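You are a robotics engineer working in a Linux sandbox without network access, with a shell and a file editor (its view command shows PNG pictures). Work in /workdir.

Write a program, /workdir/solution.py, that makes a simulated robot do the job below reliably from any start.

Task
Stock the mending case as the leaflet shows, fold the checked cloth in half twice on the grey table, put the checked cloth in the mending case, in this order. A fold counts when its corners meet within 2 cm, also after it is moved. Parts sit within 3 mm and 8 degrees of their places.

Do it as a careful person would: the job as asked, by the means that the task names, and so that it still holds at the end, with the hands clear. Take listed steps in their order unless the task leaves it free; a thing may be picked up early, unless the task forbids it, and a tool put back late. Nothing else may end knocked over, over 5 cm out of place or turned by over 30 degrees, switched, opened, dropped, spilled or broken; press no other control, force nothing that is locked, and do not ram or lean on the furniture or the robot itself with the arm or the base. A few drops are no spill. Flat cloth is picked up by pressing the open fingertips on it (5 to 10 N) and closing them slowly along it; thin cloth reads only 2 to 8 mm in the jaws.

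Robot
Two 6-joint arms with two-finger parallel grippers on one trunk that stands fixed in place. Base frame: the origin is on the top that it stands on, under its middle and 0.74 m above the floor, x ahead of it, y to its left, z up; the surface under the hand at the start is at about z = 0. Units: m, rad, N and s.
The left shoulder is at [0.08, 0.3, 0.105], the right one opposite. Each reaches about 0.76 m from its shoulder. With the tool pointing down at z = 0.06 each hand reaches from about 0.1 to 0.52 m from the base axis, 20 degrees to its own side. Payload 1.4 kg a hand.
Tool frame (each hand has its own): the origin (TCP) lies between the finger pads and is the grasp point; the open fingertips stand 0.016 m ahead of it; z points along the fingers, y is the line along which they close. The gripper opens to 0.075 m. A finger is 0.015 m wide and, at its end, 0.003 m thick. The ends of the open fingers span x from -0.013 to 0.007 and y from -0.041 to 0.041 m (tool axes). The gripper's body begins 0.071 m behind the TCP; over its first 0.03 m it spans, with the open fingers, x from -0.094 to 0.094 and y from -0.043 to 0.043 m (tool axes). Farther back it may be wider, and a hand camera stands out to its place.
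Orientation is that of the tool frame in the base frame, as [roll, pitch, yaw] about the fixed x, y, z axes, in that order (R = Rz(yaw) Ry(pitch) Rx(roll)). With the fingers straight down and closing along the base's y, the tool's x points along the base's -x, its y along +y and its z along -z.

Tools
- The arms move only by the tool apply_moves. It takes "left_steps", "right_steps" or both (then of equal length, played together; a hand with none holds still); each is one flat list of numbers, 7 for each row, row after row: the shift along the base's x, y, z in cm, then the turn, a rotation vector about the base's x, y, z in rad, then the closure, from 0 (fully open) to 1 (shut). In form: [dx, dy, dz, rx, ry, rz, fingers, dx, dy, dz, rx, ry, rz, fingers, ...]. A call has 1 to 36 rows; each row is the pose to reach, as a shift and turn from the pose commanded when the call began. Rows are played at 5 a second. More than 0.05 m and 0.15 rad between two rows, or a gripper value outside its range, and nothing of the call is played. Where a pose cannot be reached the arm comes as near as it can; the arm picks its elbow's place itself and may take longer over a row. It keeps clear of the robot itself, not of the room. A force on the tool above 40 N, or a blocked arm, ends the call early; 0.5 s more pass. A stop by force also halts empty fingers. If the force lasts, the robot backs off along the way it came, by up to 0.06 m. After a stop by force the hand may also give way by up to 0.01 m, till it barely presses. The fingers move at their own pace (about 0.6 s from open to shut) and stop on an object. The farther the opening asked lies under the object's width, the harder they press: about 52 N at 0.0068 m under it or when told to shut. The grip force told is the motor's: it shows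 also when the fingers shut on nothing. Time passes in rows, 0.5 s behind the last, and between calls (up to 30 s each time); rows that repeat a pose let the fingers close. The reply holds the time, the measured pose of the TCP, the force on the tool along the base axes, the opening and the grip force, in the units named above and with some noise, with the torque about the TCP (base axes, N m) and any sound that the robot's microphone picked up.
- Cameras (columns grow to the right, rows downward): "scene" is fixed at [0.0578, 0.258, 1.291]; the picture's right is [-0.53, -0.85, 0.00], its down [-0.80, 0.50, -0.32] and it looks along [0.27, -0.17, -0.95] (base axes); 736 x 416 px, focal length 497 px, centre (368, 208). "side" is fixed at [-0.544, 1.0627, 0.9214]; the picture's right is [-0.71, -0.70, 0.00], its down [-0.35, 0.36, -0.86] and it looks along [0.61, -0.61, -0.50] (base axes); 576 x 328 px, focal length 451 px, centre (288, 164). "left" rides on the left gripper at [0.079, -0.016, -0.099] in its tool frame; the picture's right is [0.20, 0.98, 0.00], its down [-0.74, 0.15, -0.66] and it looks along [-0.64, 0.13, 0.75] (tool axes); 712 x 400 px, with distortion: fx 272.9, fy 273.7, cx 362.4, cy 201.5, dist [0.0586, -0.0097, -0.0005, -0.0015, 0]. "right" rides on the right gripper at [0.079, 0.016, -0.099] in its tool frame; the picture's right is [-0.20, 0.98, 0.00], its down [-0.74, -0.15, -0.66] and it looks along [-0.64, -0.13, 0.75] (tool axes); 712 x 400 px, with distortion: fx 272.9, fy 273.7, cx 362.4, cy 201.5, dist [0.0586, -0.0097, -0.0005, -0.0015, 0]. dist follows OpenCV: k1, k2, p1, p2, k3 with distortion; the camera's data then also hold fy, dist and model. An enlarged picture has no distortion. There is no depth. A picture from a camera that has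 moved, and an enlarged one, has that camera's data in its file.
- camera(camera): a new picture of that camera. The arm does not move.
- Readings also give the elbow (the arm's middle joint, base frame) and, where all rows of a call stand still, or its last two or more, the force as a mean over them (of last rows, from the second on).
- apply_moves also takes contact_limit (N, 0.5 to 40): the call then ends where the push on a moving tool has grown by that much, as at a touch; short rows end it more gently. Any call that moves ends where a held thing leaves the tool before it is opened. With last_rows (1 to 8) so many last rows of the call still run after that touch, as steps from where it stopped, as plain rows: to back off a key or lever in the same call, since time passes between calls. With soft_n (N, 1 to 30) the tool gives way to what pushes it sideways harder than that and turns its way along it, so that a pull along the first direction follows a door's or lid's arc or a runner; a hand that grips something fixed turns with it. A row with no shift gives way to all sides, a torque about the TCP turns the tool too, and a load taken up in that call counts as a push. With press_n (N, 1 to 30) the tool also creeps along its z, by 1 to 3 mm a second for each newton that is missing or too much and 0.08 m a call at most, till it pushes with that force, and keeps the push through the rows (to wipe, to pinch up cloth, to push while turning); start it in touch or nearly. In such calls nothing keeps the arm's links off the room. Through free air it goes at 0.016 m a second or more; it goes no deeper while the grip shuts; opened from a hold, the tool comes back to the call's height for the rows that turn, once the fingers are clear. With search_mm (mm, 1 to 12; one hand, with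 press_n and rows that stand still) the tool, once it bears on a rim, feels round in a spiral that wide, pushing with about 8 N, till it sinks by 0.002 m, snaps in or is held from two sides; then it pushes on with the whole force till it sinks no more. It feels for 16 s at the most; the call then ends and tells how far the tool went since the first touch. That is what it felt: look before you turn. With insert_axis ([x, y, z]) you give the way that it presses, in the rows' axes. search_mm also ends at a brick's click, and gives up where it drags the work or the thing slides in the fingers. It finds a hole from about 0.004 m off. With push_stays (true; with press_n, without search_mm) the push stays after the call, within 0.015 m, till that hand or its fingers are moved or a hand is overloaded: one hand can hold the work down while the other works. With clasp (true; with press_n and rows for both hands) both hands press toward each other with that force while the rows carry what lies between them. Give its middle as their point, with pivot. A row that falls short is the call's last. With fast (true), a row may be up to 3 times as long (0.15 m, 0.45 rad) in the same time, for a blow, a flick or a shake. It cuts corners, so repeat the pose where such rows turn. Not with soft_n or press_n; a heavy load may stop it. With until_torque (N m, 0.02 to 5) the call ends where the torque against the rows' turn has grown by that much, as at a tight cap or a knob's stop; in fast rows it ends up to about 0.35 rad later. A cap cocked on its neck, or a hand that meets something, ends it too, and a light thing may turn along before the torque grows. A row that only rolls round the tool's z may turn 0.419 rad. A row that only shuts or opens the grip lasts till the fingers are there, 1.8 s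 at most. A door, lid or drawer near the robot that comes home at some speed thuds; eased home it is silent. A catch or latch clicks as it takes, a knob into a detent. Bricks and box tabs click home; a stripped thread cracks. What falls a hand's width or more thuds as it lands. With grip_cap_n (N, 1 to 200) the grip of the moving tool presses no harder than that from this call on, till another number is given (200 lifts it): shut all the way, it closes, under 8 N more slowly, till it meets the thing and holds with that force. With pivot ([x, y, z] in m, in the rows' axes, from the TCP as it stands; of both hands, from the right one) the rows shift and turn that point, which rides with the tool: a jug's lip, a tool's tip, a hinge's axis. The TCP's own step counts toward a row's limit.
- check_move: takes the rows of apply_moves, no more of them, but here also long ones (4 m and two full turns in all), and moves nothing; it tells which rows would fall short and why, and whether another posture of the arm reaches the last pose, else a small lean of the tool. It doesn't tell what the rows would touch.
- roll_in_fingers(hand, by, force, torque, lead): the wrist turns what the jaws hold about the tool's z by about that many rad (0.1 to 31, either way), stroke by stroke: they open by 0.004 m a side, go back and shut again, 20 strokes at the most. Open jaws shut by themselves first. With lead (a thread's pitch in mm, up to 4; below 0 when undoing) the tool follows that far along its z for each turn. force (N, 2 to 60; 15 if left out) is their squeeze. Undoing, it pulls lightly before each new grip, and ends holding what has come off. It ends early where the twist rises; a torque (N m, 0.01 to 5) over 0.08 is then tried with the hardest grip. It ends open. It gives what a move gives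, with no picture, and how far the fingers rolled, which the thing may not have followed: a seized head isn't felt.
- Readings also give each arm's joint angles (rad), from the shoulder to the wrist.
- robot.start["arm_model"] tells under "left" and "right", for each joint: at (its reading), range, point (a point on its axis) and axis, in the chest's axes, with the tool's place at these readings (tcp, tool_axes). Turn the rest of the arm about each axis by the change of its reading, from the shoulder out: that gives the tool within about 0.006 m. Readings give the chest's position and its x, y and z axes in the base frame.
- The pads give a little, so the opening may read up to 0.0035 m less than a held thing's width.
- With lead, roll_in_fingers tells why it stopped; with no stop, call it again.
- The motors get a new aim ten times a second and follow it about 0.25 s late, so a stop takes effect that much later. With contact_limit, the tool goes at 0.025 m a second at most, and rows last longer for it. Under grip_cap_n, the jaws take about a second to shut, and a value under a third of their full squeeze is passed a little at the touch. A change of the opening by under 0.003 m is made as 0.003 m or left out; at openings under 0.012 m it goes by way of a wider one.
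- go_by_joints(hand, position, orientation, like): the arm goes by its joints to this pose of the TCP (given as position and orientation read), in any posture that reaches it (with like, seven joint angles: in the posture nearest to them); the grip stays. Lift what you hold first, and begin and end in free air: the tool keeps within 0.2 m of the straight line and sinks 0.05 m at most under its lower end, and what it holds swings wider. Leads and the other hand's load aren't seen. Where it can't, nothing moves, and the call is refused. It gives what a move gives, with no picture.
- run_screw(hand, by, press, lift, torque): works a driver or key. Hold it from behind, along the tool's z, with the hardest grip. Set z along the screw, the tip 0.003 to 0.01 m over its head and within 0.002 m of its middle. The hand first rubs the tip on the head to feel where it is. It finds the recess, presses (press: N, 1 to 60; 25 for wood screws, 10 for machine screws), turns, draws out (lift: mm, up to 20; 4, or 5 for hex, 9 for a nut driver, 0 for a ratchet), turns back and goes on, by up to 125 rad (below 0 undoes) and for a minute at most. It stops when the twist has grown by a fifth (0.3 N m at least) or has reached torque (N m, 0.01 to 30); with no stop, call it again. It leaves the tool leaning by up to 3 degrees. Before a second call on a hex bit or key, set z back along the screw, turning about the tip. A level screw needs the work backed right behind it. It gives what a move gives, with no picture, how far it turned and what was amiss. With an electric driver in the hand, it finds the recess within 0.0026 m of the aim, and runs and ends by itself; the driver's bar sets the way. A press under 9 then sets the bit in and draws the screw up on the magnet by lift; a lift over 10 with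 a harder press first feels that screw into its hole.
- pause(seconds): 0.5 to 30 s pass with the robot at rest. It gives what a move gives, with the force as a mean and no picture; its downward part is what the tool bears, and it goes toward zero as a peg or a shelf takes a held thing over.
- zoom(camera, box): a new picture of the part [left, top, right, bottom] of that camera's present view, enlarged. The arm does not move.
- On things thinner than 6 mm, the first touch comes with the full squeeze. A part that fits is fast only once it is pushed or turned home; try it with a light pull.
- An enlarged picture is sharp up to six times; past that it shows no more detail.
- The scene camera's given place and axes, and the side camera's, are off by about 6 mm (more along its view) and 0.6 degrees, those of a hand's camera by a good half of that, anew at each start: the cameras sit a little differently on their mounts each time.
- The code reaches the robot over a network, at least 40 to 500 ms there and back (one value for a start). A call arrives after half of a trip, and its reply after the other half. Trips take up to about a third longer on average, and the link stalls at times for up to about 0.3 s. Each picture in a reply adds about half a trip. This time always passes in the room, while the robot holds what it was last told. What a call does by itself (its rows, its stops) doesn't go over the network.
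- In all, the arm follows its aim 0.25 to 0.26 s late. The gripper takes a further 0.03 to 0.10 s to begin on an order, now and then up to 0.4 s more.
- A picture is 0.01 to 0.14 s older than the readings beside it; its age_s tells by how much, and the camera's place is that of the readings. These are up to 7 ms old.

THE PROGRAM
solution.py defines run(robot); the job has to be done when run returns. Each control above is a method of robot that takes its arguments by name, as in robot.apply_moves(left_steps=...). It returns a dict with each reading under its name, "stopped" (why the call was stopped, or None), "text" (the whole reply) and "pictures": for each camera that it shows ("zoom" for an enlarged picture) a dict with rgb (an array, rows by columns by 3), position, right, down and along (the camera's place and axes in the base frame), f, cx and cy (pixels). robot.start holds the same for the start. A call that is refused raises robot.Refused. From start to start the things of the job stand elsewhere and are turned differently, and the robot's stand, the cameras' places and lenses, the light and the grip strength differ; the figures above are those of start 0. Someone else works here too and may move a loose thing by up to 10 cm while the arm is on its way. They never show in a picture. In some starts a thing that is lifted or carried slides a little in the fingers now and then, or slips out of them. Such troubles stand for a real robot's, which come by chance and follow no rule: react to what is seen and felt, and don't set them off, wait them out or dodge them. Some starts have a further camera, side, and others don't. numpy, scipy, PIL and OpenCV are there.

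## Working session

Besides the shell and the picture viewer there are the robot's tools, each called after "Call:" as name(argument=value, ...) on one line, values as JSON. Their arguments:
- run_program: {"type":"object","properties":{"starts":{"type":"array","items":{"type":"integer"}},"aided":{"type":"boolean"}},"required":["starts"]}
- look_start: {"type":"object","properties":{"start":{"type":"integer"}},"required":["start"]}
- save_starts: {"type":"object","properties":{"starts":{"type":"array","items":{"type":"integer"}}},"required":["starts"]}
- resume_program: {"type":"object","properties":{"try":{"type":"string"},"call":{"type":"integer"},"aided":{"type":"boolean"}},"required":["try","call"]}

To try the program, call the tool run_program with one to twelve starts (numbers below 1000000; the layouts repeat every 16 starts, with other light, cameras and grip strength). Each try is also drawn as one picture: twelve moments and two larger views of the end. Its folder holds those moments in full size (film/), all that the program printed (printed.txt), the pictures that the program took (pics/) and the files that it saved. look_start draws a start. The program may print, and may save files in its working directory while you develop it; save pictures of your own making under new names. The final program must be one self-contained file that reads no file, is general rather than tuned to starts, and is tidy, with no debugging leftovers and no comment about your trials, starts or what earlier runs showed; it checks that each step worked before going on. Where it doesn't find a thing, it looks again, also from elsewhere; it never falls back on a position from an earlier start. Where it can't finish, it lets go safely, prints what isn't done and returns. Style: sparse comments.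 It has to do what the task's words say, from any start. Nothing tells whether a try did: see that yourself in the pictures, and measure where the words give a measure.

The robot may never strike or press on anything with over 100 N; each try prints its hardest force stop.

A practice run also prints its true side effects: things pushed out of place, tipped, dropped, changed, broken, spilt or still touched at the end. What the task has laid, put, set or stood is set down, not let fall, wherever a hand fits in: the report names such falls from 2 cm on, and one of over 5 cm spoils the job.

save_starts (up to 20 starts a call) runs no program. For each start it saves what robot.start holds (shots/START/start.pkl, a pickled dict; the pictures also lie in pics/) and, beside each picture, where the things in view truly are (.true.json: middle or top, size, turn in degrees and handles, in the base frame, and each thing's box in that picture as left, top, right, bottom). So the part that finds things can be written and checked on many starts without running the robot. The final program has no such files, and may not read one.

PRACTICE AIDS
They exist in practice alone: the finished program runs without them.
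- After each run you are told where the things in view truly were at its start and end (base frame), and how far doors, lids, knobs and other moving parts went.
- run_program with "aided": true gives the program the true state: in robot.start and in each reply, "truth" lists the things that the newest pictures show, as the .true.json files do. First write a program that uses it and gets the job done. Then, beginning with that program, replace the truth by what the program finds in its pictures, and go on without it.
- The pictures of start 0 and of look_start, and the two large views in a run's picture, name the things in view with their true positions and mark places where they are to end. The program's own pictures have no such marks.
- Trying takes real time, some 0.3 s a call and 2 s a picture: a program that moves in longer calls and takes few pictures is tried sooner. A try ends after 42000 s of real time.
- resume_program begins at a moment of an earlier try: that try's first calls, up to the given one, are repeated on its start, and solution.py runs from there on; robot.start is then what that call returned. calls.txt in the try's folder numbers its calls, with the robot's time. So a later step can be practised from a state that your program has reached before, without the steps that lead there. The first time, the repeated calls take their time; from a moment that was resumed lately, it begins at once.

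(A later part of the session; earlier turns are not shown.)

Call:
run_program(starts=[45,9,13,29,2,0], aided=true)

```text
start 45: the program ran to its end; ended at 349 s after 189 calls; force stops 0; side effects: none; picture: runs/046_start45/film.png
truly, at the start (base frame, m): cotton spool middle [0.056, -0.473, 0.017], turned -27.0 degrees; cotton spool middle [0.288, -0.62, 0.017], turned 107.0 degrees; cotton spool middle [0.468, -0.498, 0.017], turned 150.0 degrees; cotton spool middle [0.14, -0.47, 0.017], turned 128.0 degrees; cotton spool middle [0.198, -0.545, 0.017], turned -156.0 degrees; pin pot middle [0.396, -0.567, 0.013], turned 113.0 degrees; thimble middle [0.585, -0.343, 0.011], turned 150.0 degrees; needle tube middle [0.487, -0.581, 0.031], turned -117.0 degrees; tape measure middle [0.256, -0.475, 0.008], turned 70.0 degrees; checked cloth middle [0.334, 0.066, 0.001], its own corners [[0.168, 0.244, 0.002], [0.159, -0.089, 0.001], [0.491, -0.105, 0.001], [0.5, 0.229, 0.001]], 100% lying open; grey table top [0.298, -0.07, 0.0], turned -90.0 degrees; mending case top [0.391, -0.292, 0.005], turned -90.0 degrees; mending kit leaflet middle [0.613, 0.055, 0.143], turned -87.0 degrees
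truly, at the end (base frame, m): cotton spool middle [0.056, -0.473, 0.017], turned -27.0 degrees; cotton spool middle [0.288, -0.62, 0.017], turned 107.0 degrees; cotton spool middle [0.468, -0.498, 0.017], turned 150.0 degrees; cotton spool middle [0.14, -0.47, 0.017], turned 128.0 degrees; cotton spool middle [0.198, -0.545, 0.017], turned -156.0 degrees; pin pot middle [0.396, -0.567, 0.013], turned 113.0 degrees; thimble middle [0.585, -0.343, 0.011], turned 150.0 degrees; needle tube middle [0.487, -0.581, 0.031], turned -117.0 degrees; tape measure middle [0.256, -0.475, 0.008], turned 70.0 degrees; checked cloth middle [0.383, -0.281, 0.011], its own corners [[0.457, -0.191, 0.006], [0.462, -0.213, 0.011], [0.458, -0.196, 0.019], [0.452, -0.204, 0.008]], 27% lying open; grey table top [0.298, -0.07, 0.0], turned -90.0 degrees; mending case top [0.391, -0.292, 0.005], turned -90.0 degrees; mending kit leaflet middle [0.613, 0.055, 0.143], turned -87.0 degrees; mending case middle [0.348, -0.292, 0.017], turned -90.0 degrees

start 9: the program ran to its end; ended at 365 s after 183 calls; force stops 0; side effects: none; picture: runs/046_start9/film.png
truly, at the start (base frame, m): cotton spool middle [0.367, -0.557, 0.017], turned -92.0 degrees; cotton spool middle [0.422, -0.606, 0.017], turned 103.0 degrees; cotton spool middle [0.454, -0.67, 0.017], turned 170.0 degrees; cotton spool middle [0.14, -0.508, 0.017], turned 2.0 degrees; cotton spool middle [0.188, -0.489, 0.017], turned 12.0 degrees; pin pot middle [0.661, -0.443, 0.013], turned 84.0 degrees; thimble middle [0.395, -0.515, 0.011], turned 91.0 degrees; needle tube middle [0.45, -0.559, 0.031], turned -173.0 degrees; tape measure middle [0.298, -0.525, 0.008], turned -175.0 degrees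; checked cloth middle [0.336, 0.042, 0.001], its own corners [[0.105, 0.118, 0.002], [0.256, -0.179, 0.001], [0.555, -0.034, 0.001], [0.404, 0.264, 0.001]], 100% lying open; grey table top [0.348, -0.12, 0.0], turned -90.0 degrees; mending case top [0.441, -0.342, 0.005], turned -90.0 degrees; mending kit leaflet middle [0.66, 0.069, 0.143], turned -92.0 degrees; mending case middle [0.398, -0.342, 0.017], turned -90.0 degrees
truly, at the end (base frame, m): cotton spool middle [0.367, -0.557, 0.017], turned -92.0 degrees; cotton spool middle [0.422, -0.606, 0.017], turned 103.0 degrees; cotton spool middle [0.454, -0.67, 0.017], turned 170.0 degrees; cotton spool middle [0.14, -0.508, 0.017], turned 2.0 degrees; cotton spool middle [0.188, -0.489, 0.017], turned 12.0 degrees; pin pot middle [0.661, -0.443, 0.013], turned 84.0 degrees; thimble middle [0.395, -0.515, 0.011], turned 91.0 degrees; needle tube middle [0.45, -0.559, 0.031], turned -173.0 degrees; tape measure middle [0.298, -0.525, 0.008], turned -175.0 degrees; checked cloth middle [0.444, -0.333, 0.01], its own corners [[0.524, -0.245, 0.006], [0.525, -0.272, 0.02], [0.524, -0.254, 0.02], [0.514, -0.253, 0.008]], 27% lying open; grey table top [0.348, -0.12, 0.0], turned -90.0 degrees; mending case top [0.441, -0.342, 0.005], turned -90.0 degrees; mending case middle [0.398, -0.342, 0.017], turned -90.0 degrees

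start 13: the program ran to its end; ended at 346 s after 188 calls; force stops 0; side effects: none; picture: runs/046_start13/film.png
truly, at the start (base frame, m): cotton spool middle [0.056, -0.473, 0.017], turned -27.0 degrees; cotton spool middle [0.288, -0.62, 0.017], turned 107.0 degrees; cotton spool middle [0.468, -0.498, 0.017], turned 150.0 degrees; cotton spool middle [0.14, -0.47, 0.017], turned 128.0 degrees; cotton spool middle [0.198, -0.545, 0.017], turned -156.0 degrees; pin pot middle [0.396, -0.567, 0.013], turned 113.0 degrees; thimble middle [0.585, -0.343, 0.011], turned 150.0 degrees; needle tube middle [0.487, -0.581, 0.031], turned -117.0 degrees; tape measure middle [0.256, -0.475, 0.008], turned 70.0 degrees; checked cloth middle [0.334, 0.066, 0.001], its own corners [[0.168, 0.244, 0.002], [0.159, -0.089, 0.001], [0.491, -0.105, 0.001], [0.5, 0.229, 0.001]], 100% lying open; grey table top [0.298, -0.07, 0.0], turned -90.0 degrees; mending case top [0.391, -0.292, 0.005], turned -90.0 degrees; mending kit leaflet middle [0.613, 0.055, 0.143], turned -87.0 degrees
truly, at the end (base frame, m): cotton spool middle [0.056, -0.473, 0.017], turned -27.0 degrees; cotton spool middle [0.288, -0.62, 0.017], turned 107.0 degrees; cotton spool middle [0.468, -0.498, 0.017], turned 150.0 degrees; cotton spool middle [0.14, -0.47, 0.017], turned 128.0 degrees; cotton spool middle [0.198, -0.545, 0.017], turned -156.0 degrees; pin pot middle [0.396, -0.567, 0.013], turned 113.0 degrees; thimble middle [0.585, -0.343, 0.011], turned 150.0 degrees; needle tube middle [0.487, -0.581, 0.031], turned -117.0 degrees; tape measure middle [0.256, -0.475, 0.008], turned 70.0 degrees; checked cloth middle [0.392, -0.286, 0.01], its own corners [[0.475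, -0.199, 0.006], [0.471, -0.223, 0.022], [0.475, -0.21, 0.018], [0.462, -0.205, 0.008]], 26% lying open; grey table top [0.298, -0.07, 0.0], turned -90.0 degrees; mending case top [0.391, -0.292, 0.005], turned -90.0 degrees

start 29: the program ran to its end; ended at 324 s after 174 calls; force stops 0; side effects: none; picture: runs/046_start29/film.png
truly, at the start (base frame, m): cotton spool middle [0.056, -0.473, 0.017], turned -27.0 degrees; cotton spool middle [0.288, -0.62, 0.017], turned 107.0 degrees; cotton spool middle [0.468, -0.498, 0.017], turned 150.0 degrees; cotton spool middle [0.14, -0.47, 0.017], turned 128.0 degrees; cotton spool middle [0.198, -0.545, 0.017], turned -156.0 degrees; pin pot middle [0.396, -0.567, 0.013], turned 113.0 degrees; thimble middle [0.585, -0.343, 0.011], turned 150.0 degrees; needle tube middle [0.487, -0.581, 0.031], turned -117.0 degrees; tape measure middle [0.256, -0.475, 0.008], turned 70.0 degrees; checked cloth middle [0.334, 0.066, 0.001], its own corners [[0.168, 0.244, 0.002], [0.159, -0.089, 0.001], [0.491, -0.105, 0.001], [0.5, 0.229, 0.001]], 100% lying open; grey table top [0.298, -0.07, 0.0], turned -90.0 degrees; mending case top [0.391, -0.292, 0.005], turned -90.0 degrees; mending kit leaflet middle [0.613, 0.055, 0.143], turned -87.0 degrees
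truly, at the end (base frame, m): cotton spool middle [0.056, -0.473, 0.017], turned -27.0 degrees; cotton spool middle [0.288, -0.62, 0.017], turned 107.0 degrees; cotton spool middle [0.468, -0.498, 0.017], turned 150.0 degrees; cotton spool middle [0.14, -0.47, 0.017], turned 128.0 degrees; cotton spool middle [0.198, -0.545, 0.017], turned -156.0 degrees; pin pot middle [0.396, -0.567, 0.013], turned 113.0 degrees; thimble middle [0.585, -0.343, 0.011], turned 150.0 degrees; needle tube middle [0.487, -0.581, 0.031], turned -117.0 degrees; tape measure middle [0.256, -0.475, 0.008], turned 70.0 degrees; checked cloth middle [0.384, -0.284, 0.01], its own corners [[0.461, -0.192, 0.006], [0.454, -0.212, 0.015], [0.457, -0.2, 0.022], [0.457, -0.208, 0.008]], 26% lying open; grey table top [0.298, -0.07, 0.0], turned -90.0 degrees; mending case top [0.391, -0.292, 0.005], turned -90.0 degrees; mending case middle [0.348, -0.292, 0.017], turned -90.0 degrees

start 2: the program ran to its end; ended at 328 s after 190 calls; force stops 0; side effects: none; picture: runs/046_start2/film.png
truly, at the start (base frame, m): cotton spool middle [0.306, -0.59, 0.017], turned 42.0 degrees; cotton spool middle [0.118, -0.582, 0.017], turned -128.0 degrees; cotton spool middle [0.396, -0.587, 0.017], turned -150.0 degrees; cotton spool middle [-0.015, -0.398, 0.017], turned 23.0 degrees; cotton spool middle [0.114, -0.524, 0.017], turned 66.0 degrees; pin pot middle [0.403, -0.642, 0.013], turned 72.0 degrees; thimble middle [0.24, -0.616, 0.011], turned 137.0 degrees; needle tube middle [0.537, -0.478, 0.031], turned -17.0 degrees; tape measure middle [0.127, -0.659, 0.008], turned 171.0 degrees; checked cloth middle [0.277, -0.04, 0.001], its own corners [[0.059, 0.07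, 0.002], [0.166, -0.246, 0.001], [0.483, -0.146, 0.001], [0.377, 0.17, 0.001]], 100% lying open; grey table top [0.298, -0.17, 0.0], turned -90.0 degrees; mending case top [0.391, -0.392, 0.005], turned -90.0 degrees; mending case middle [0.348, -0.392, 0.017], turned -90.0 degrees; mending kit leaflet middle [0.613, -0.023, 0.143], turned -88.0 degrees
truly, at the end (base frame, m): cotton spool middle [0.306, -0.59, 0.017], turned 42.0 degrees; cotton spool middle [0.118, -0.582, 0.017], turned -128.0 degrees; cotton spool middle [0.396, -0.587, 0.017], turned -150.0 degrees; cotton spool middle [-0.015, -0.398, 0.017], turned 23.0 degrees; cotton spool middle [0.114, -0.524, 0.017], turned 66.0 degrees; pin pot middle [0.403, -0.642, 0.013], turned 72.0 degrees; thimble middle [0.24, -0.616, 0.011], turned 137.0 degrees; needle tube middle [0.537, -0.478, 0.031], turned -17.0 degrees; tape measure middle [0.127, -0.659, 0.008], turned 171.0 degrees; checked cloth middle [0.393, -0.132, 0.005], its own corners [[0.476, -0.051, 0.001], [0.47, -0.064, 0.018], [0.476, -0.049, 0.012], [0.464, -0.054, 0.003]], 27% lying open; grey table top [0.298, -0.17, 0.0], turned -90.0 degrees; mending case top [0.391, -0.392, 0.005], turned -90.0 degrees; mending case middle [0.348, -0.392, 0.017], turned -90.0 degrees

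start 0: the program ran to its end; ended at 430 s after 190 calls; force stops 0; side effects: none; picture: runs/046_start0/film.png
truly, at the start (base frame, m): cotton spool middle [0.608, -0.289, 0.017], turned -85.0 degrees; cotton spool middle [0.57, -0.341, 0.017], turned -99.0 degrees; cotton spool middle [0.171, -0.197, 0.017], turned 55.0 degrees; cotton spool middle [0.337, -0.315, 0.017], turned 88.0 degrees; cotton spool middle [0.617, -0.213, 0.017], turned -111.0 degrees; pin pot middle [0.293, -0.381, 0.013], turned 149.0 degrees; thimble middle [0.333, -0.47, 0.011], turned -112.0 degrees; needle tube middle [0.398, -0.299, 0.031], turned 33.0 degrees; tape measure middle [0.475, -0.467, 0.008], turned -158.0 degrees; checked cloth middle [0.386, 0.232, 0.001], its own corners [[0.227, 0.417, 0.002], [0.205, 0.084, 0.001], [0.536, 0.055, 0.001], [0.559, 0.388, 0.001]], 100% lying open; grey table top [0.348, 0.08, 0.0], turned -90.0 degrees; mending case top [0.441, -0.142, 0.005], turned -90.0 degrees; mending case middle [0.398, -0.142, 0.017], turned -90.0 degrees; mending kit leaflet middle [0.647, 0.203, 0.143], turned -90.0 degrees
truly, at the end (base frame, m): cotton spool middle [0.608, -0.289, 0.017], turned -85.0 degrees; cotton spool middle [0.57, -0.341, 0.017], turned -99.0 degrees; cotton spool middle [0.171, -0.197, 0.017], turned 55.0 degrees; cotton spool middle [0.337, -0.315, 0.017], turned 88.0 degrees; cotton spool middle [0.617, -0.213, 0.017], turned -111.0 degrees; pin pot middle [0.293, -0.381, 0.013], turned 149.0 degrees; thimble middle [0.333, -0.47, 0.011], turned -112.0 degrees; needle tube middle [0.398, -0.299, 0.031], turned 33.0 degrees; tape measure middle [0.475, -0.467, 0.008], turned -158.0 degrees; checked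 cloth middle [0.448, -0.135, 0.01], its own corners [[0.542, -0.058, 0.006], [0.53, -0.081, 0.016], [0.534, -0.07, 0.023], [0.535, -0.072, 0.008]], 26% lying open; grey table top [0.348, 0.08, 0.0], turned -90.0 degrees; mending case top [0.441, -0.142, 0.005], turned -90.0 degrees; mending kit leaflet middle [0.647, 0.203, 0.143], turned -90.0 degrees; mending case middle [0.398, -0.142, 0.017], turned -90.0 degrees
```

```bash
cd /workdir && for s in 45 9 13 29 2 0; do echo "== $s"; ./lg 046_start$s | sed -n '/STATE ready1/,/STATE fold1/p' | grep -E "held|now (down|open)|sheet|CRASH" | cut -c1-220; done
```

```text
== 45
55 97s held l3:11,-1,13 r2:16,-1,13 gaps 2.7 2.7
60 106s now down 438,285,1 439,-48,2 417,-45,11 403,278,10 | 404,266,8 416,-29,11
63 111s now open 432,285,1 431,-49,1 414,-45,3 407,278,3 | 416,266,27 426,-29,28
68 119s now open 427,284,1 428,-46,2 420,-46,5 407,280,5 | 423,267,25 436,-28,27
76 132s cloth sheet [350. 113.] 0.01 [169. 343.] 0.92 | 03:-20,-4 z1,5 12:-8,0 z2,5 | max 20 0.015 0.51
== 9
50 98s held l3:10,1,11 r2:15,1,12 gaps 2.7 2.0
55 109s now down 436,265,1 439,-69,2 417,-66,10 402,258,11 | 401,247,8 417,-51,8
58 114s now open 429,264,1 432,-68,2 421,-65,4 407,258,4 | 410,246,25 429,-49,28
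63 123s now open 423,264,1 428,-67,2 422,-65,4 404,259,6 | 416,247,22 436,-50,28
71 138s cloth sheet [348. 92.] 0.03 [171. 336.] 0.93 | 03:-19,-5 z1,6 12:-6,2 z2,4 | max 20 0.016 0.51
== 13
55 100s held l3:12,-0,12 r2:15,-1,14 gaps 2.8 2.8
60 110s now down 438,283,1 435,-50,2 414,-46,8 402,279,10 | 401,264,7 411,-30,9
63 115s now open 431,284,1 428,-49,1 414,-44,3 405,279,3 | 411,265,26 423,-30,28
68 123s now open 427,283,1 425,-47,2 419,-45,5 406,280,5 | 420,265,25 432,-29,28
76 137s cloth sheet [348. 111.] 0.00 [168. 341.] 0.92 | 03:-21,-3 z1,5 12:-6,2 z2,5 | max 21 0.015 0.5
== 29
51 90s held l3:11,-2,11 r2:17,-0,15 gaps 2.6 2.7
56 99s now down 438,295,1 443,-38,2 420,-37,10 402,287,12 | 406,276,8 419,-20,11
59 104s now open 428,296,1 436,-37,1 421,-35,3 406,288,3 | 415,277,24 431,-18,30
64 112s now open 426,295,1 432,-35,2 426,-35,5 406,289,5 | 423,277,22 439,-16,31
72 126s cloth sheet [351. 123.] 0.03 [171. 338.] 0.93 | 03:-20,-6 z1,5 12:-6,0 z2,5 | max 21 0.016 0.51
== 2
64 116s held l3:12,0,11 r2:17,2,16 gaps 2.8 2.5
69 124s now down 440,252,1 443,-82,2 422,-78,5 405,245,11 | 405,232,8 423,-62,7
72 129s now open 431,252,1 438,-81,1 422,-78,3 408,244,3 | 414,232,25 434,-61,27
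77 137s now open 428,251,1 434,-81,2 427,-80,4 408,245,6 | 424,233,24 442,-61,26
85 149s cloth sheet [353. 78.] 0.03 [171. 339.] 0.92 | 03:-20,-6 z1,6 12:-7,1 z2,4 | max 21 0.016 0.51
== 0
54 116s held l3:14,-2,13 r2:15,0,11 gaps 2.6 2.2
59 128s now down 440,365,1 429,34,2 405,34,14 406,359,10 | 408,345,8 405,50,12
62 135s now open 433,367,1 421,34,2 410,37,4 409,360,3 | 419,345,25 416,51,31
67 145s now open 428,368,1 416,36,2 408,37,5 408,362,6 | 427,346,23 423,49,28
76 164s cloth sheet [345. 199.] 1.55 [342. 170.] 0.92 | 03:-20,-6 z1,6 12:-8,1 z2,5 | max 21 0.016 0.52
```

```bash
cd /workdir && ./cg2 046 fold1 . | grep -Ev "^guess|^found|^slide|now pressed|now shut|now aimed|splays|TIGHT" | cut -c1-200
```

```text
== 0
sheet [268. 157.] 1.55 [342. 169.] 0.93 | 03:-21,-5 z1,5 12:-9,0 z2,4 | max 21 0.016 0.52
sheet [369. 297.] 1.52 [170. 343.] 0.93 | 03:4,-21 z1,5 12:-1,-9 z2,5 | max 21 0.016 0.52
sheet [284. 146.] 0.00 [340. 171.] 0.94 | 03:5,-21 z1,5 12:0,-8 z2,4 | max 21 0.016 0.52
l pinch 1:-2,-8,2 2:-2,-16,4
GAP 3.8 2.9
l aim_at_other_end 0:-3,-4,1 3:7,-18,3
held l1:9,-2,12 l2:9,-2,11 gaps 3.6 2.6
now down 260,265,1 286,249,11 286,250,11 269,257,3 | 286,240,13 272,138,15
now open 260,266,1 284,247,18 261,258,18 269,259,3 | 296,238,43 281,133,34
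now open 271,266,1 273,250,10 265,257,18 281,258,3 | 281,239,37 269,136,26
now open 285,264,1 286,249,10 277,256,15 294,256,3 | 283,239,37 270,138,26
move l 9 [289.3 303.2 101.3] F [-1.6, -0.8, -1.7] gap 0.055 0.0 left hand out of reach, approached as far as the arm can: row 8 (row 8: joint 6 at its end (1 is at the shoulder); short by 0.005 m and 
move r 9 [269.7 77.4 98.8] F [1.8, 3.5, 1.6] gap 0.0552 0.0 left hand out of reach, approached as far as the arm can: row 8 (row 8: joint 6 at its end (1 is at the shoulder); short by 0.005 m and 0.0 
sheet [345. 167.] 1.38 [170. 176.] 0.93 | @282,254 0,8,1 0,-7,10 -8,0,15 8,0,3 | max 20 0.032 0.27
sheet [448. 121.] 0.05 [172. 174.] 0.92 | @515,197 7,2,1 -7,-3,10 -2,9,15 2,-9,3 | max 22 0.032 0.27
beside | @516,196 8,3,1 -6,-3,10 -2,9,15 2,-8,3 | max 21 0.031 0.27
shut | @515,189 7,5,1 -5,-7,10 -3,7,17 2,-6,3 | max 19 0.028 0.26
GAP 3.6
laid | @535,-70 7,12,6 -6,-12,16 -1,0,23 0,-2,8 | max 29 0.04 0.25
sheet [454. -136.] 1.47 [174. 166.] 0.90 | @535,-70 7,12,6 -5,-11,16 -1,0,23 0,-2,8 | max 27 0.033 0.26
== 2
sheet [248. -7.] 1.52 [171. 338.] 0.92 | 03:4,-22 z1,5 12:-2,-7 z2,4 | max 22 0.016 0.52
sheet [269. 2.] 1.57 [169. 339.] 0.93 | 03:4,-21 z1,5 12:-1,-7 z2,4 | max 21 0.016 0.52
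l pinch 1:2,-5,2 2:1,-12,4
GAP 3.4 2.5
l aim_at_other_end 0:0,-4,1 3:8,-24,3
held l1:15,3,10 l2:14,4,5 gaps 3.4 2.5
now down 234,107,1 263,99,10 262,103,15 239,90,4 | 261,85,14 273,-4,17
now open 233,107,1 260,104,21 240,108,17 238,94,3 | 273,91,41 279,-7,38
now open 242,108,1 256,102,19 241,107,13 248,95,3 | 255,87,34 268,-5,32
now open 253,108,1 266,103,18 251,108,12 258,97,3 | 255,87,34 267,-5,35
sheet [341. 36.] 0.12 [173. 170.] 0.93 | @252,82 -4,4,1 8,-2,18 -6,4,12 0,-8,3 | max 21 0.029 0.27
sheet [399. -100.] 1.57 [174. 169.] 0.94 | @472,-48 6,3,1 -2,-9,18 4,5,12 -8,0,3 | max 22 0.029 0.27
beside | @472,-49 6,3,1 -2,-9,18 4,5,12 -8,0,3 | max 22 0.029 0.27
shut | @471,-54 5,4,1 -2,-10,18 4,6,12 -8,0,3 | max 22 0.028 0.27
GAP 0.0
laid | @472,-54 4,4,1 -2,-10,18 4,6,12 -8,0,3 | max 22 0.028 0.27
sheet [398. -106.] 1.57 [172. 169.] 0.95 | @472,-54 4,4,1 -2,-10,18 4,6,12 -8,0,3 | max 22 0.028 0.27
== 9
sheet [267. -8.] 1.53 [172. 338.] 0.91 | 03:3,-20 z1,5 12:-2,-6 z2,4 | max 20 0.015 0.52
sheet [277. 14.] 1.56 [171. 338.] 0.92 | 03:4,-19 z1,5 12:-1,-6 z2,4 | max 19 0.016 0.5
l pinch 1:2,-7,2 2:1,-13,4
GAP 4.4 2.0
GAP 4.4 3.9
l aim_at_other_end 0:1,-5,1 3:9,-22,4
held l1:14,4,9 l2:17,3,7 gaps 4.3 3.7
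now down 248,113,1 271,106,9 270,110,9 252,101,3 | 269,92,12 280,-10,12
now open 246,112,1 261,106,20 249,112,18 251,101,3 | 282,96,40 289,-8,39
now open 256,112,1 258,109,14 250,111,15 261,102,3 | 266,90,34 275,-12,32
now open 264,113,1 266,109,13 258,111,14 270,102,3 | 266,92,35 278,-9,31
sheet [348. 45.] 0.16 [175. 172.] 0.94 | @272,103 0,4,1 2,0,13 -6,2,14 6,-7,3 | max 18 0.029 0.27
sheet [443. -59.] 0.14 [172. 174.] 0.95 | @517,18 4,1,1 2,-3,13 2,7,14 -7,-5,3 | max 18 0.029 0.28
beside | @518,17 3,1,1 1,-3,13 2,7,14 -7,-5,3 | max 18 0.029 0.28
shut | @516,12 4,2,1 1,-4,14 1,8,14 -6,-4,3 | max 17 0.03 0.26
GAP 8.8
laid | @522,-257 2,12,6 2,-18,21 2,1,21 -8,4,8 | max 33 0.041 0.25
sheet [434. -325.] 0.01 [170. 168.] 0.93 | @522,-256 2,11,6 3,-16,20 2,2,20 -8,3,8 | max 30 0.033 0.27
== 13
sheet [255. -3.] 1.52 [172. 340.] 0.92 | 03:2,-22 z1,4 12:-3,-6 z2,4 | max 22 0.015 0.51
sheet [271. 30.] 0.00 [341. 171.] 0.92 | 03:3,-22 z1,4 12:-2,-6 z2,4 | max 22 0.015 0.51
l pinch 1:0,-4,2 2:-2,-10,4
GAP 3.6 2.0
GAP 3.6 6.8
l aim_at_other_end 0:-0,-2,1 3:7,-22,3
held l1:18,3,11 l2:20,5,7 gaps 3.4 6.8
now down 240,132,1 273,125,10 274,129,12 245,116,3 | 270,109,16 276,17,14
now open 240,132,1 262,129,19 245,132,16 244,119,3 | 278,114,42 285,16,37
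now open 252,134,1 259,125,17 251,134,11 256,121,3 | 264,109,36 275,18,33
now open 264,136,1 271,128,17 263,135,12 269,123,3 | 264,110,36 272,16,32
sheet [350. 62.] 0.08 [174. 171.] 0.91 | @262,140 -3,6,1 4,-2,17 -4,4,12 2,-8,3 | max 19 0.027 0.27
sheet [397. -21.] 0.09 [173. 173.] 0.91 | @459,71 5,3,1 -2,-5,17 4,4,12 -7,-2,3 | max 19 0.027 0.27
beside | @459,70 5,2,1 -2,-6,17 4,4,12 -7,-2,3 | max 19 0.027 0.27
shut | @458,63 4,5,1 0,-9,17 4,4,11 -8,0,3 | max 21 0.029 0.26
GAP 4.2
laid | @470,-210 4,10,6 0,-14,22 4,0,18 -8,5,8 | max 29 0.04 0.25
sheet [399. -298.] 0.00 [169. 174.] 0.92 | @471,-209 4,10,6 0,-14,22 4,-1,18 -9,4,8 | max 29 0.034 0.26
== 29
sheet [266. 17.] 1.49 [172. 336.] 0.91 | 03:3,-21 z1,4 12:-1,-7 z2,4 | max 21 0.015 0.51
sheet [274. 41.] 1.53 [171. 337.] 0.91 | 03:4,-21 z1,4 12:0,-6 z2,4 | max 21 0.015 0.51
l pinch 1:-1,-7,2 2:-1,-13,4
GAP 3.5 2.3
l aim_at_other_end 0:-4,-3,1 3:9,-16,3
held l1:9,1,8 l2:8,-0,9 gaps 3.4 2.2
now down 249,173,1 278,163,14 278,162,13 261,161,3 | 279,151,14 279,53,14
now open 248,174,1 271,164,17 256,169,18 261,168,3 | 289,153,41 288,51,36
now open 259,175,1 264,159,8 256,168,17 271,170,3 | 272,152,33 278,52,31
now open 269,175,1 275,160,8 264,168,15 282,170,3 | 273,152,34 275,52,30
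sheet [352. 98.] 0.10 [176. 173.] 0.90 | @270,158 -4,7,1 2,-8,8 -8,0,15 10,2,3 | max 21 0.028 0.27
sheet [393. -14.] 1.56 [176. 167.] 0.94 | @468,49 7,3,1 -8,-2,8 -1,9,15 1,-9,3 | max 21 0.027 0.27
beside | @468,49 7,3,1 -8,-3,8 -1,8,16 1,-9,3 | max 21 0.027 0.28
shut | @466,43 6,5,1 -6,-5,8 -2,8,16 0,-7,3 | max 19 0.028 0.25
GAP 3.2
laid | @457,-203 4,10,6 -3,-9,15 0,3,22 0,-5,8 | max 22 0.042 0.25
sheet [382. -269.] 0.03 [165. 169.] 0.94 | @457,-203 4,11,6 -3,-9,15 0,3,22 0,-5,8 | max 23 0.033 0.26
== 45
sheet [250. 6.] 1.52 [173. 342.] 0.92 | 03:3,-22 z1,4 12:-1,-7 z2,4 | max 22 0.015 0.5
sheet [272. 33.] 1.56 [173. 344.] 0.92 | 03:3,-21 z1,4 12:0,-7 z2,4 | max 21 0.015 0.51
l pinch 1:1,-5,2 2:1,-12,4
GAP 2.9 2.1
l aim_at_other_end 0:-0,-2,1 3:11,-14,3
held l1:13,1,8 l2:15,1,5 gaps 2.2 2.1
now down 241,144,1 268,138,11 268,141,12 251,139,3 | 269,122,13 271,25,11
now open 241,145,1 260,144,6 245,144,18 251,140,3 | 279,125,41 282,25,36
now open 253,146,1 264,143,6 252,146,14 263,141,3 | 264,121,36 270,24,30
now open 264,146,1 275,145,6 262,146,14 274,141,3 | 265,122,35 271,25,30
sheet [351. 69.] 0.06 [176. 170.] 0.95 | @275,151 -5,1,1 6,1,6 -7,1,14 5,-3,3 | max 16 0.036 0.27
sheet [426. -32.] 0.08 [173. 174.] 0.94 | @505,57 1,4,1 1,-6,6 1,7,13 -3,-6,3 | max 16 0.035 0.27
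sheet [392. -40.] 0.01 [172. 175.] 0.94 | @476,45 2,4,1 1,-7,6 1,7,13 -4,-5,3 | max 16 0.035 0.27
beside | @476,44 2,6,1 2,-8,6 0,8,13 -4,-4,3 | max 17 0.035 0.27
shut | @476,37 0,6,1 4,-12,6 0,9,13 -4,-4,3 | max 22 0.033 0.26
GAP 4.0
laid | @458,-202 0,10,6 4,-12,11 0,5,19 -4,-3,8 | max 23 0.042 0.26
sheet [376. -293.] 0.06 [175. 175.] 0.92 | @457,-201 0,10,6 5,-12,11 1,5,19 -5,-3,8 | max 23 0.039 0.27
```

```bash
cd /workdir; ls x; python3 wv.py "046_start*" 4 470 "who=='leave'" crop
```

```text
_ids.py
c1.py
c10.py
c2.py
c3.py
c4.py
c5.py
c6.py
c7.py
c8.py
c9.py
cal.py
clib.py
drape.py
erase.py
flip.py
fric.py
osc.py
peek.py
stock.py
24
```

View /workdir/v/a.png

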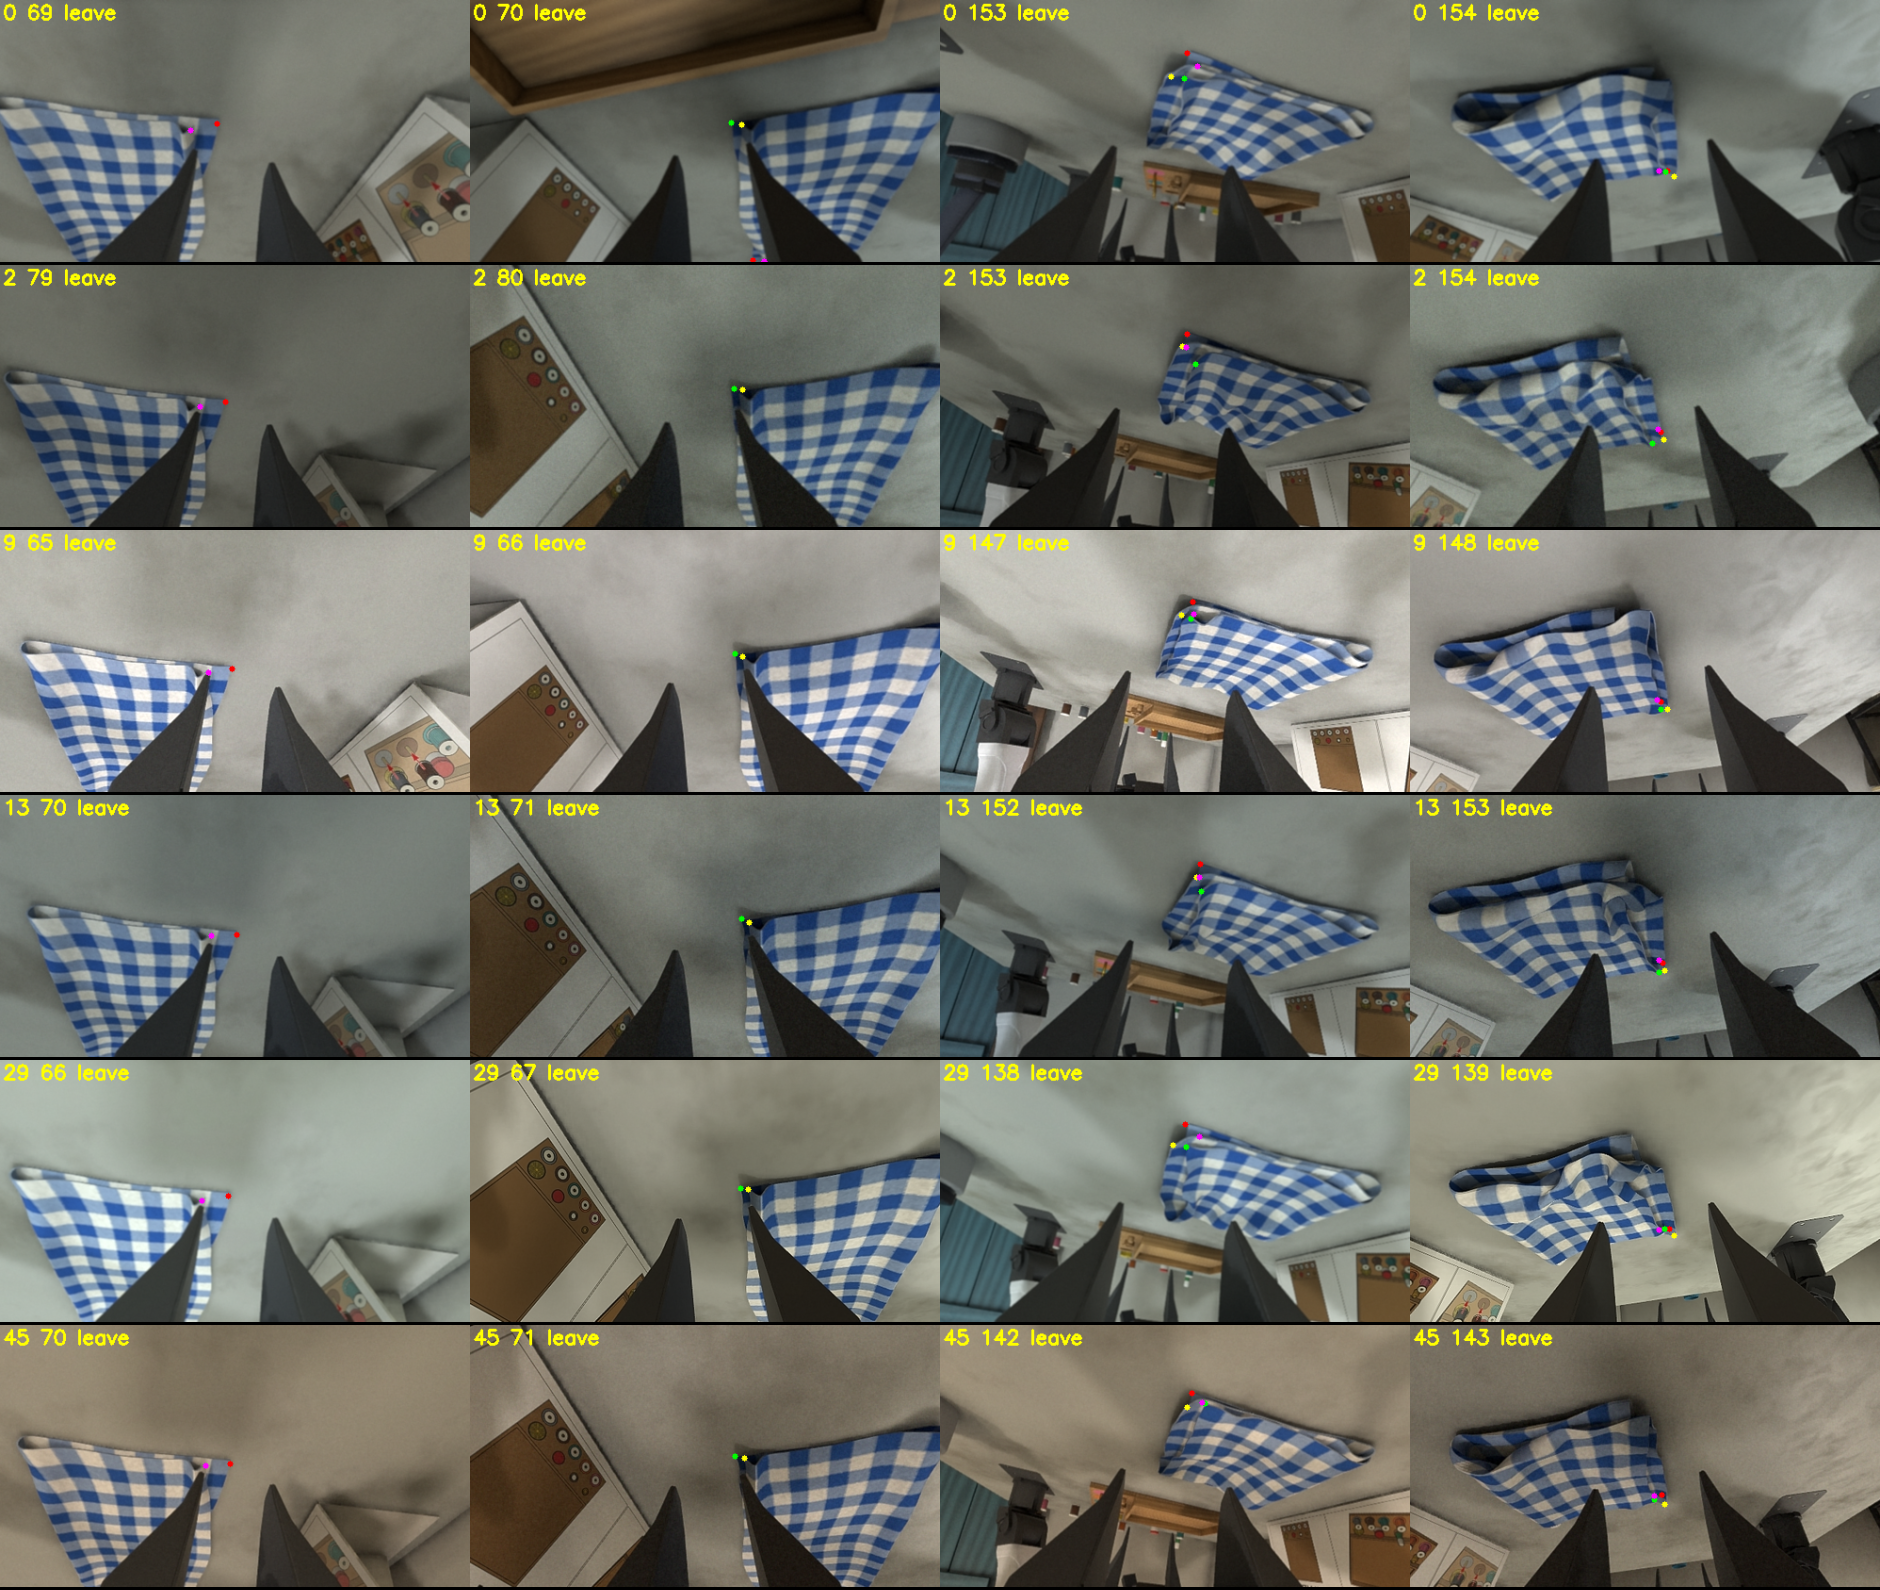

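```bash
cd /workdir && python3 wv.py "046_start[0149]*" 3 600 "who=='stow'"; cat wv.py; ls runs/046_start9/film
```

```text
12
"""wv.py RUNGLOB cols width expr [crop]: montage of views with true cloth corners; expr over who, cam, k, n"""
from devlib import *
ims=[]
for d in sorted(glob.glob(f'/workdir/runs/{sys.argv[1]}'),key=lambda d:int(d.split('start')[1])):
    cnt={}; tcase=truecase(int(d.split('start')[1]))
    for m in runviews(d.split('/')[-1]):
        who=[w for w in m['who'] if not w.startswith('<')][-1]; cam=m['camera']; k=cnt[who]=cnt.get(who,-1)+1; n=m['n']
        if eval(sys.argv[4]):
            im=cv2.imread(m['file']); h,w=im.shape[:2]
            for c in m['truth']:
                if 'own_corners' in c and m['case'] is not None:
                    for uv,col in zip(load(m).project(apply(m['case']@inverse(tcase),c['own_corners'])),((0,0,255),(0,255,0),(0,255,255),(255,0,255))): dots(im,uv,col,3)
            if sys.argv[5:] and cam!='scene': im=im[:int(h*.7),int(w*.15):int(w*.85)].copy()
            cv2.putText(im,f"{d.split('start')[1]} {n} {who}",(3,20),0,.7,(0,255,255),2); ims.append(im)
mont(ims,'v/a.png',int(sys.argv[2]),int(sys.argv[3])); print(len(ims))
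00_0s.png
01_26s.png
02_49s.png
03_76s.png
04_94s.png
05_115s.png
06_141s.png
07_176s.png
08_218s.png
09_260s.png
10_302s.png
11_365s.png
```

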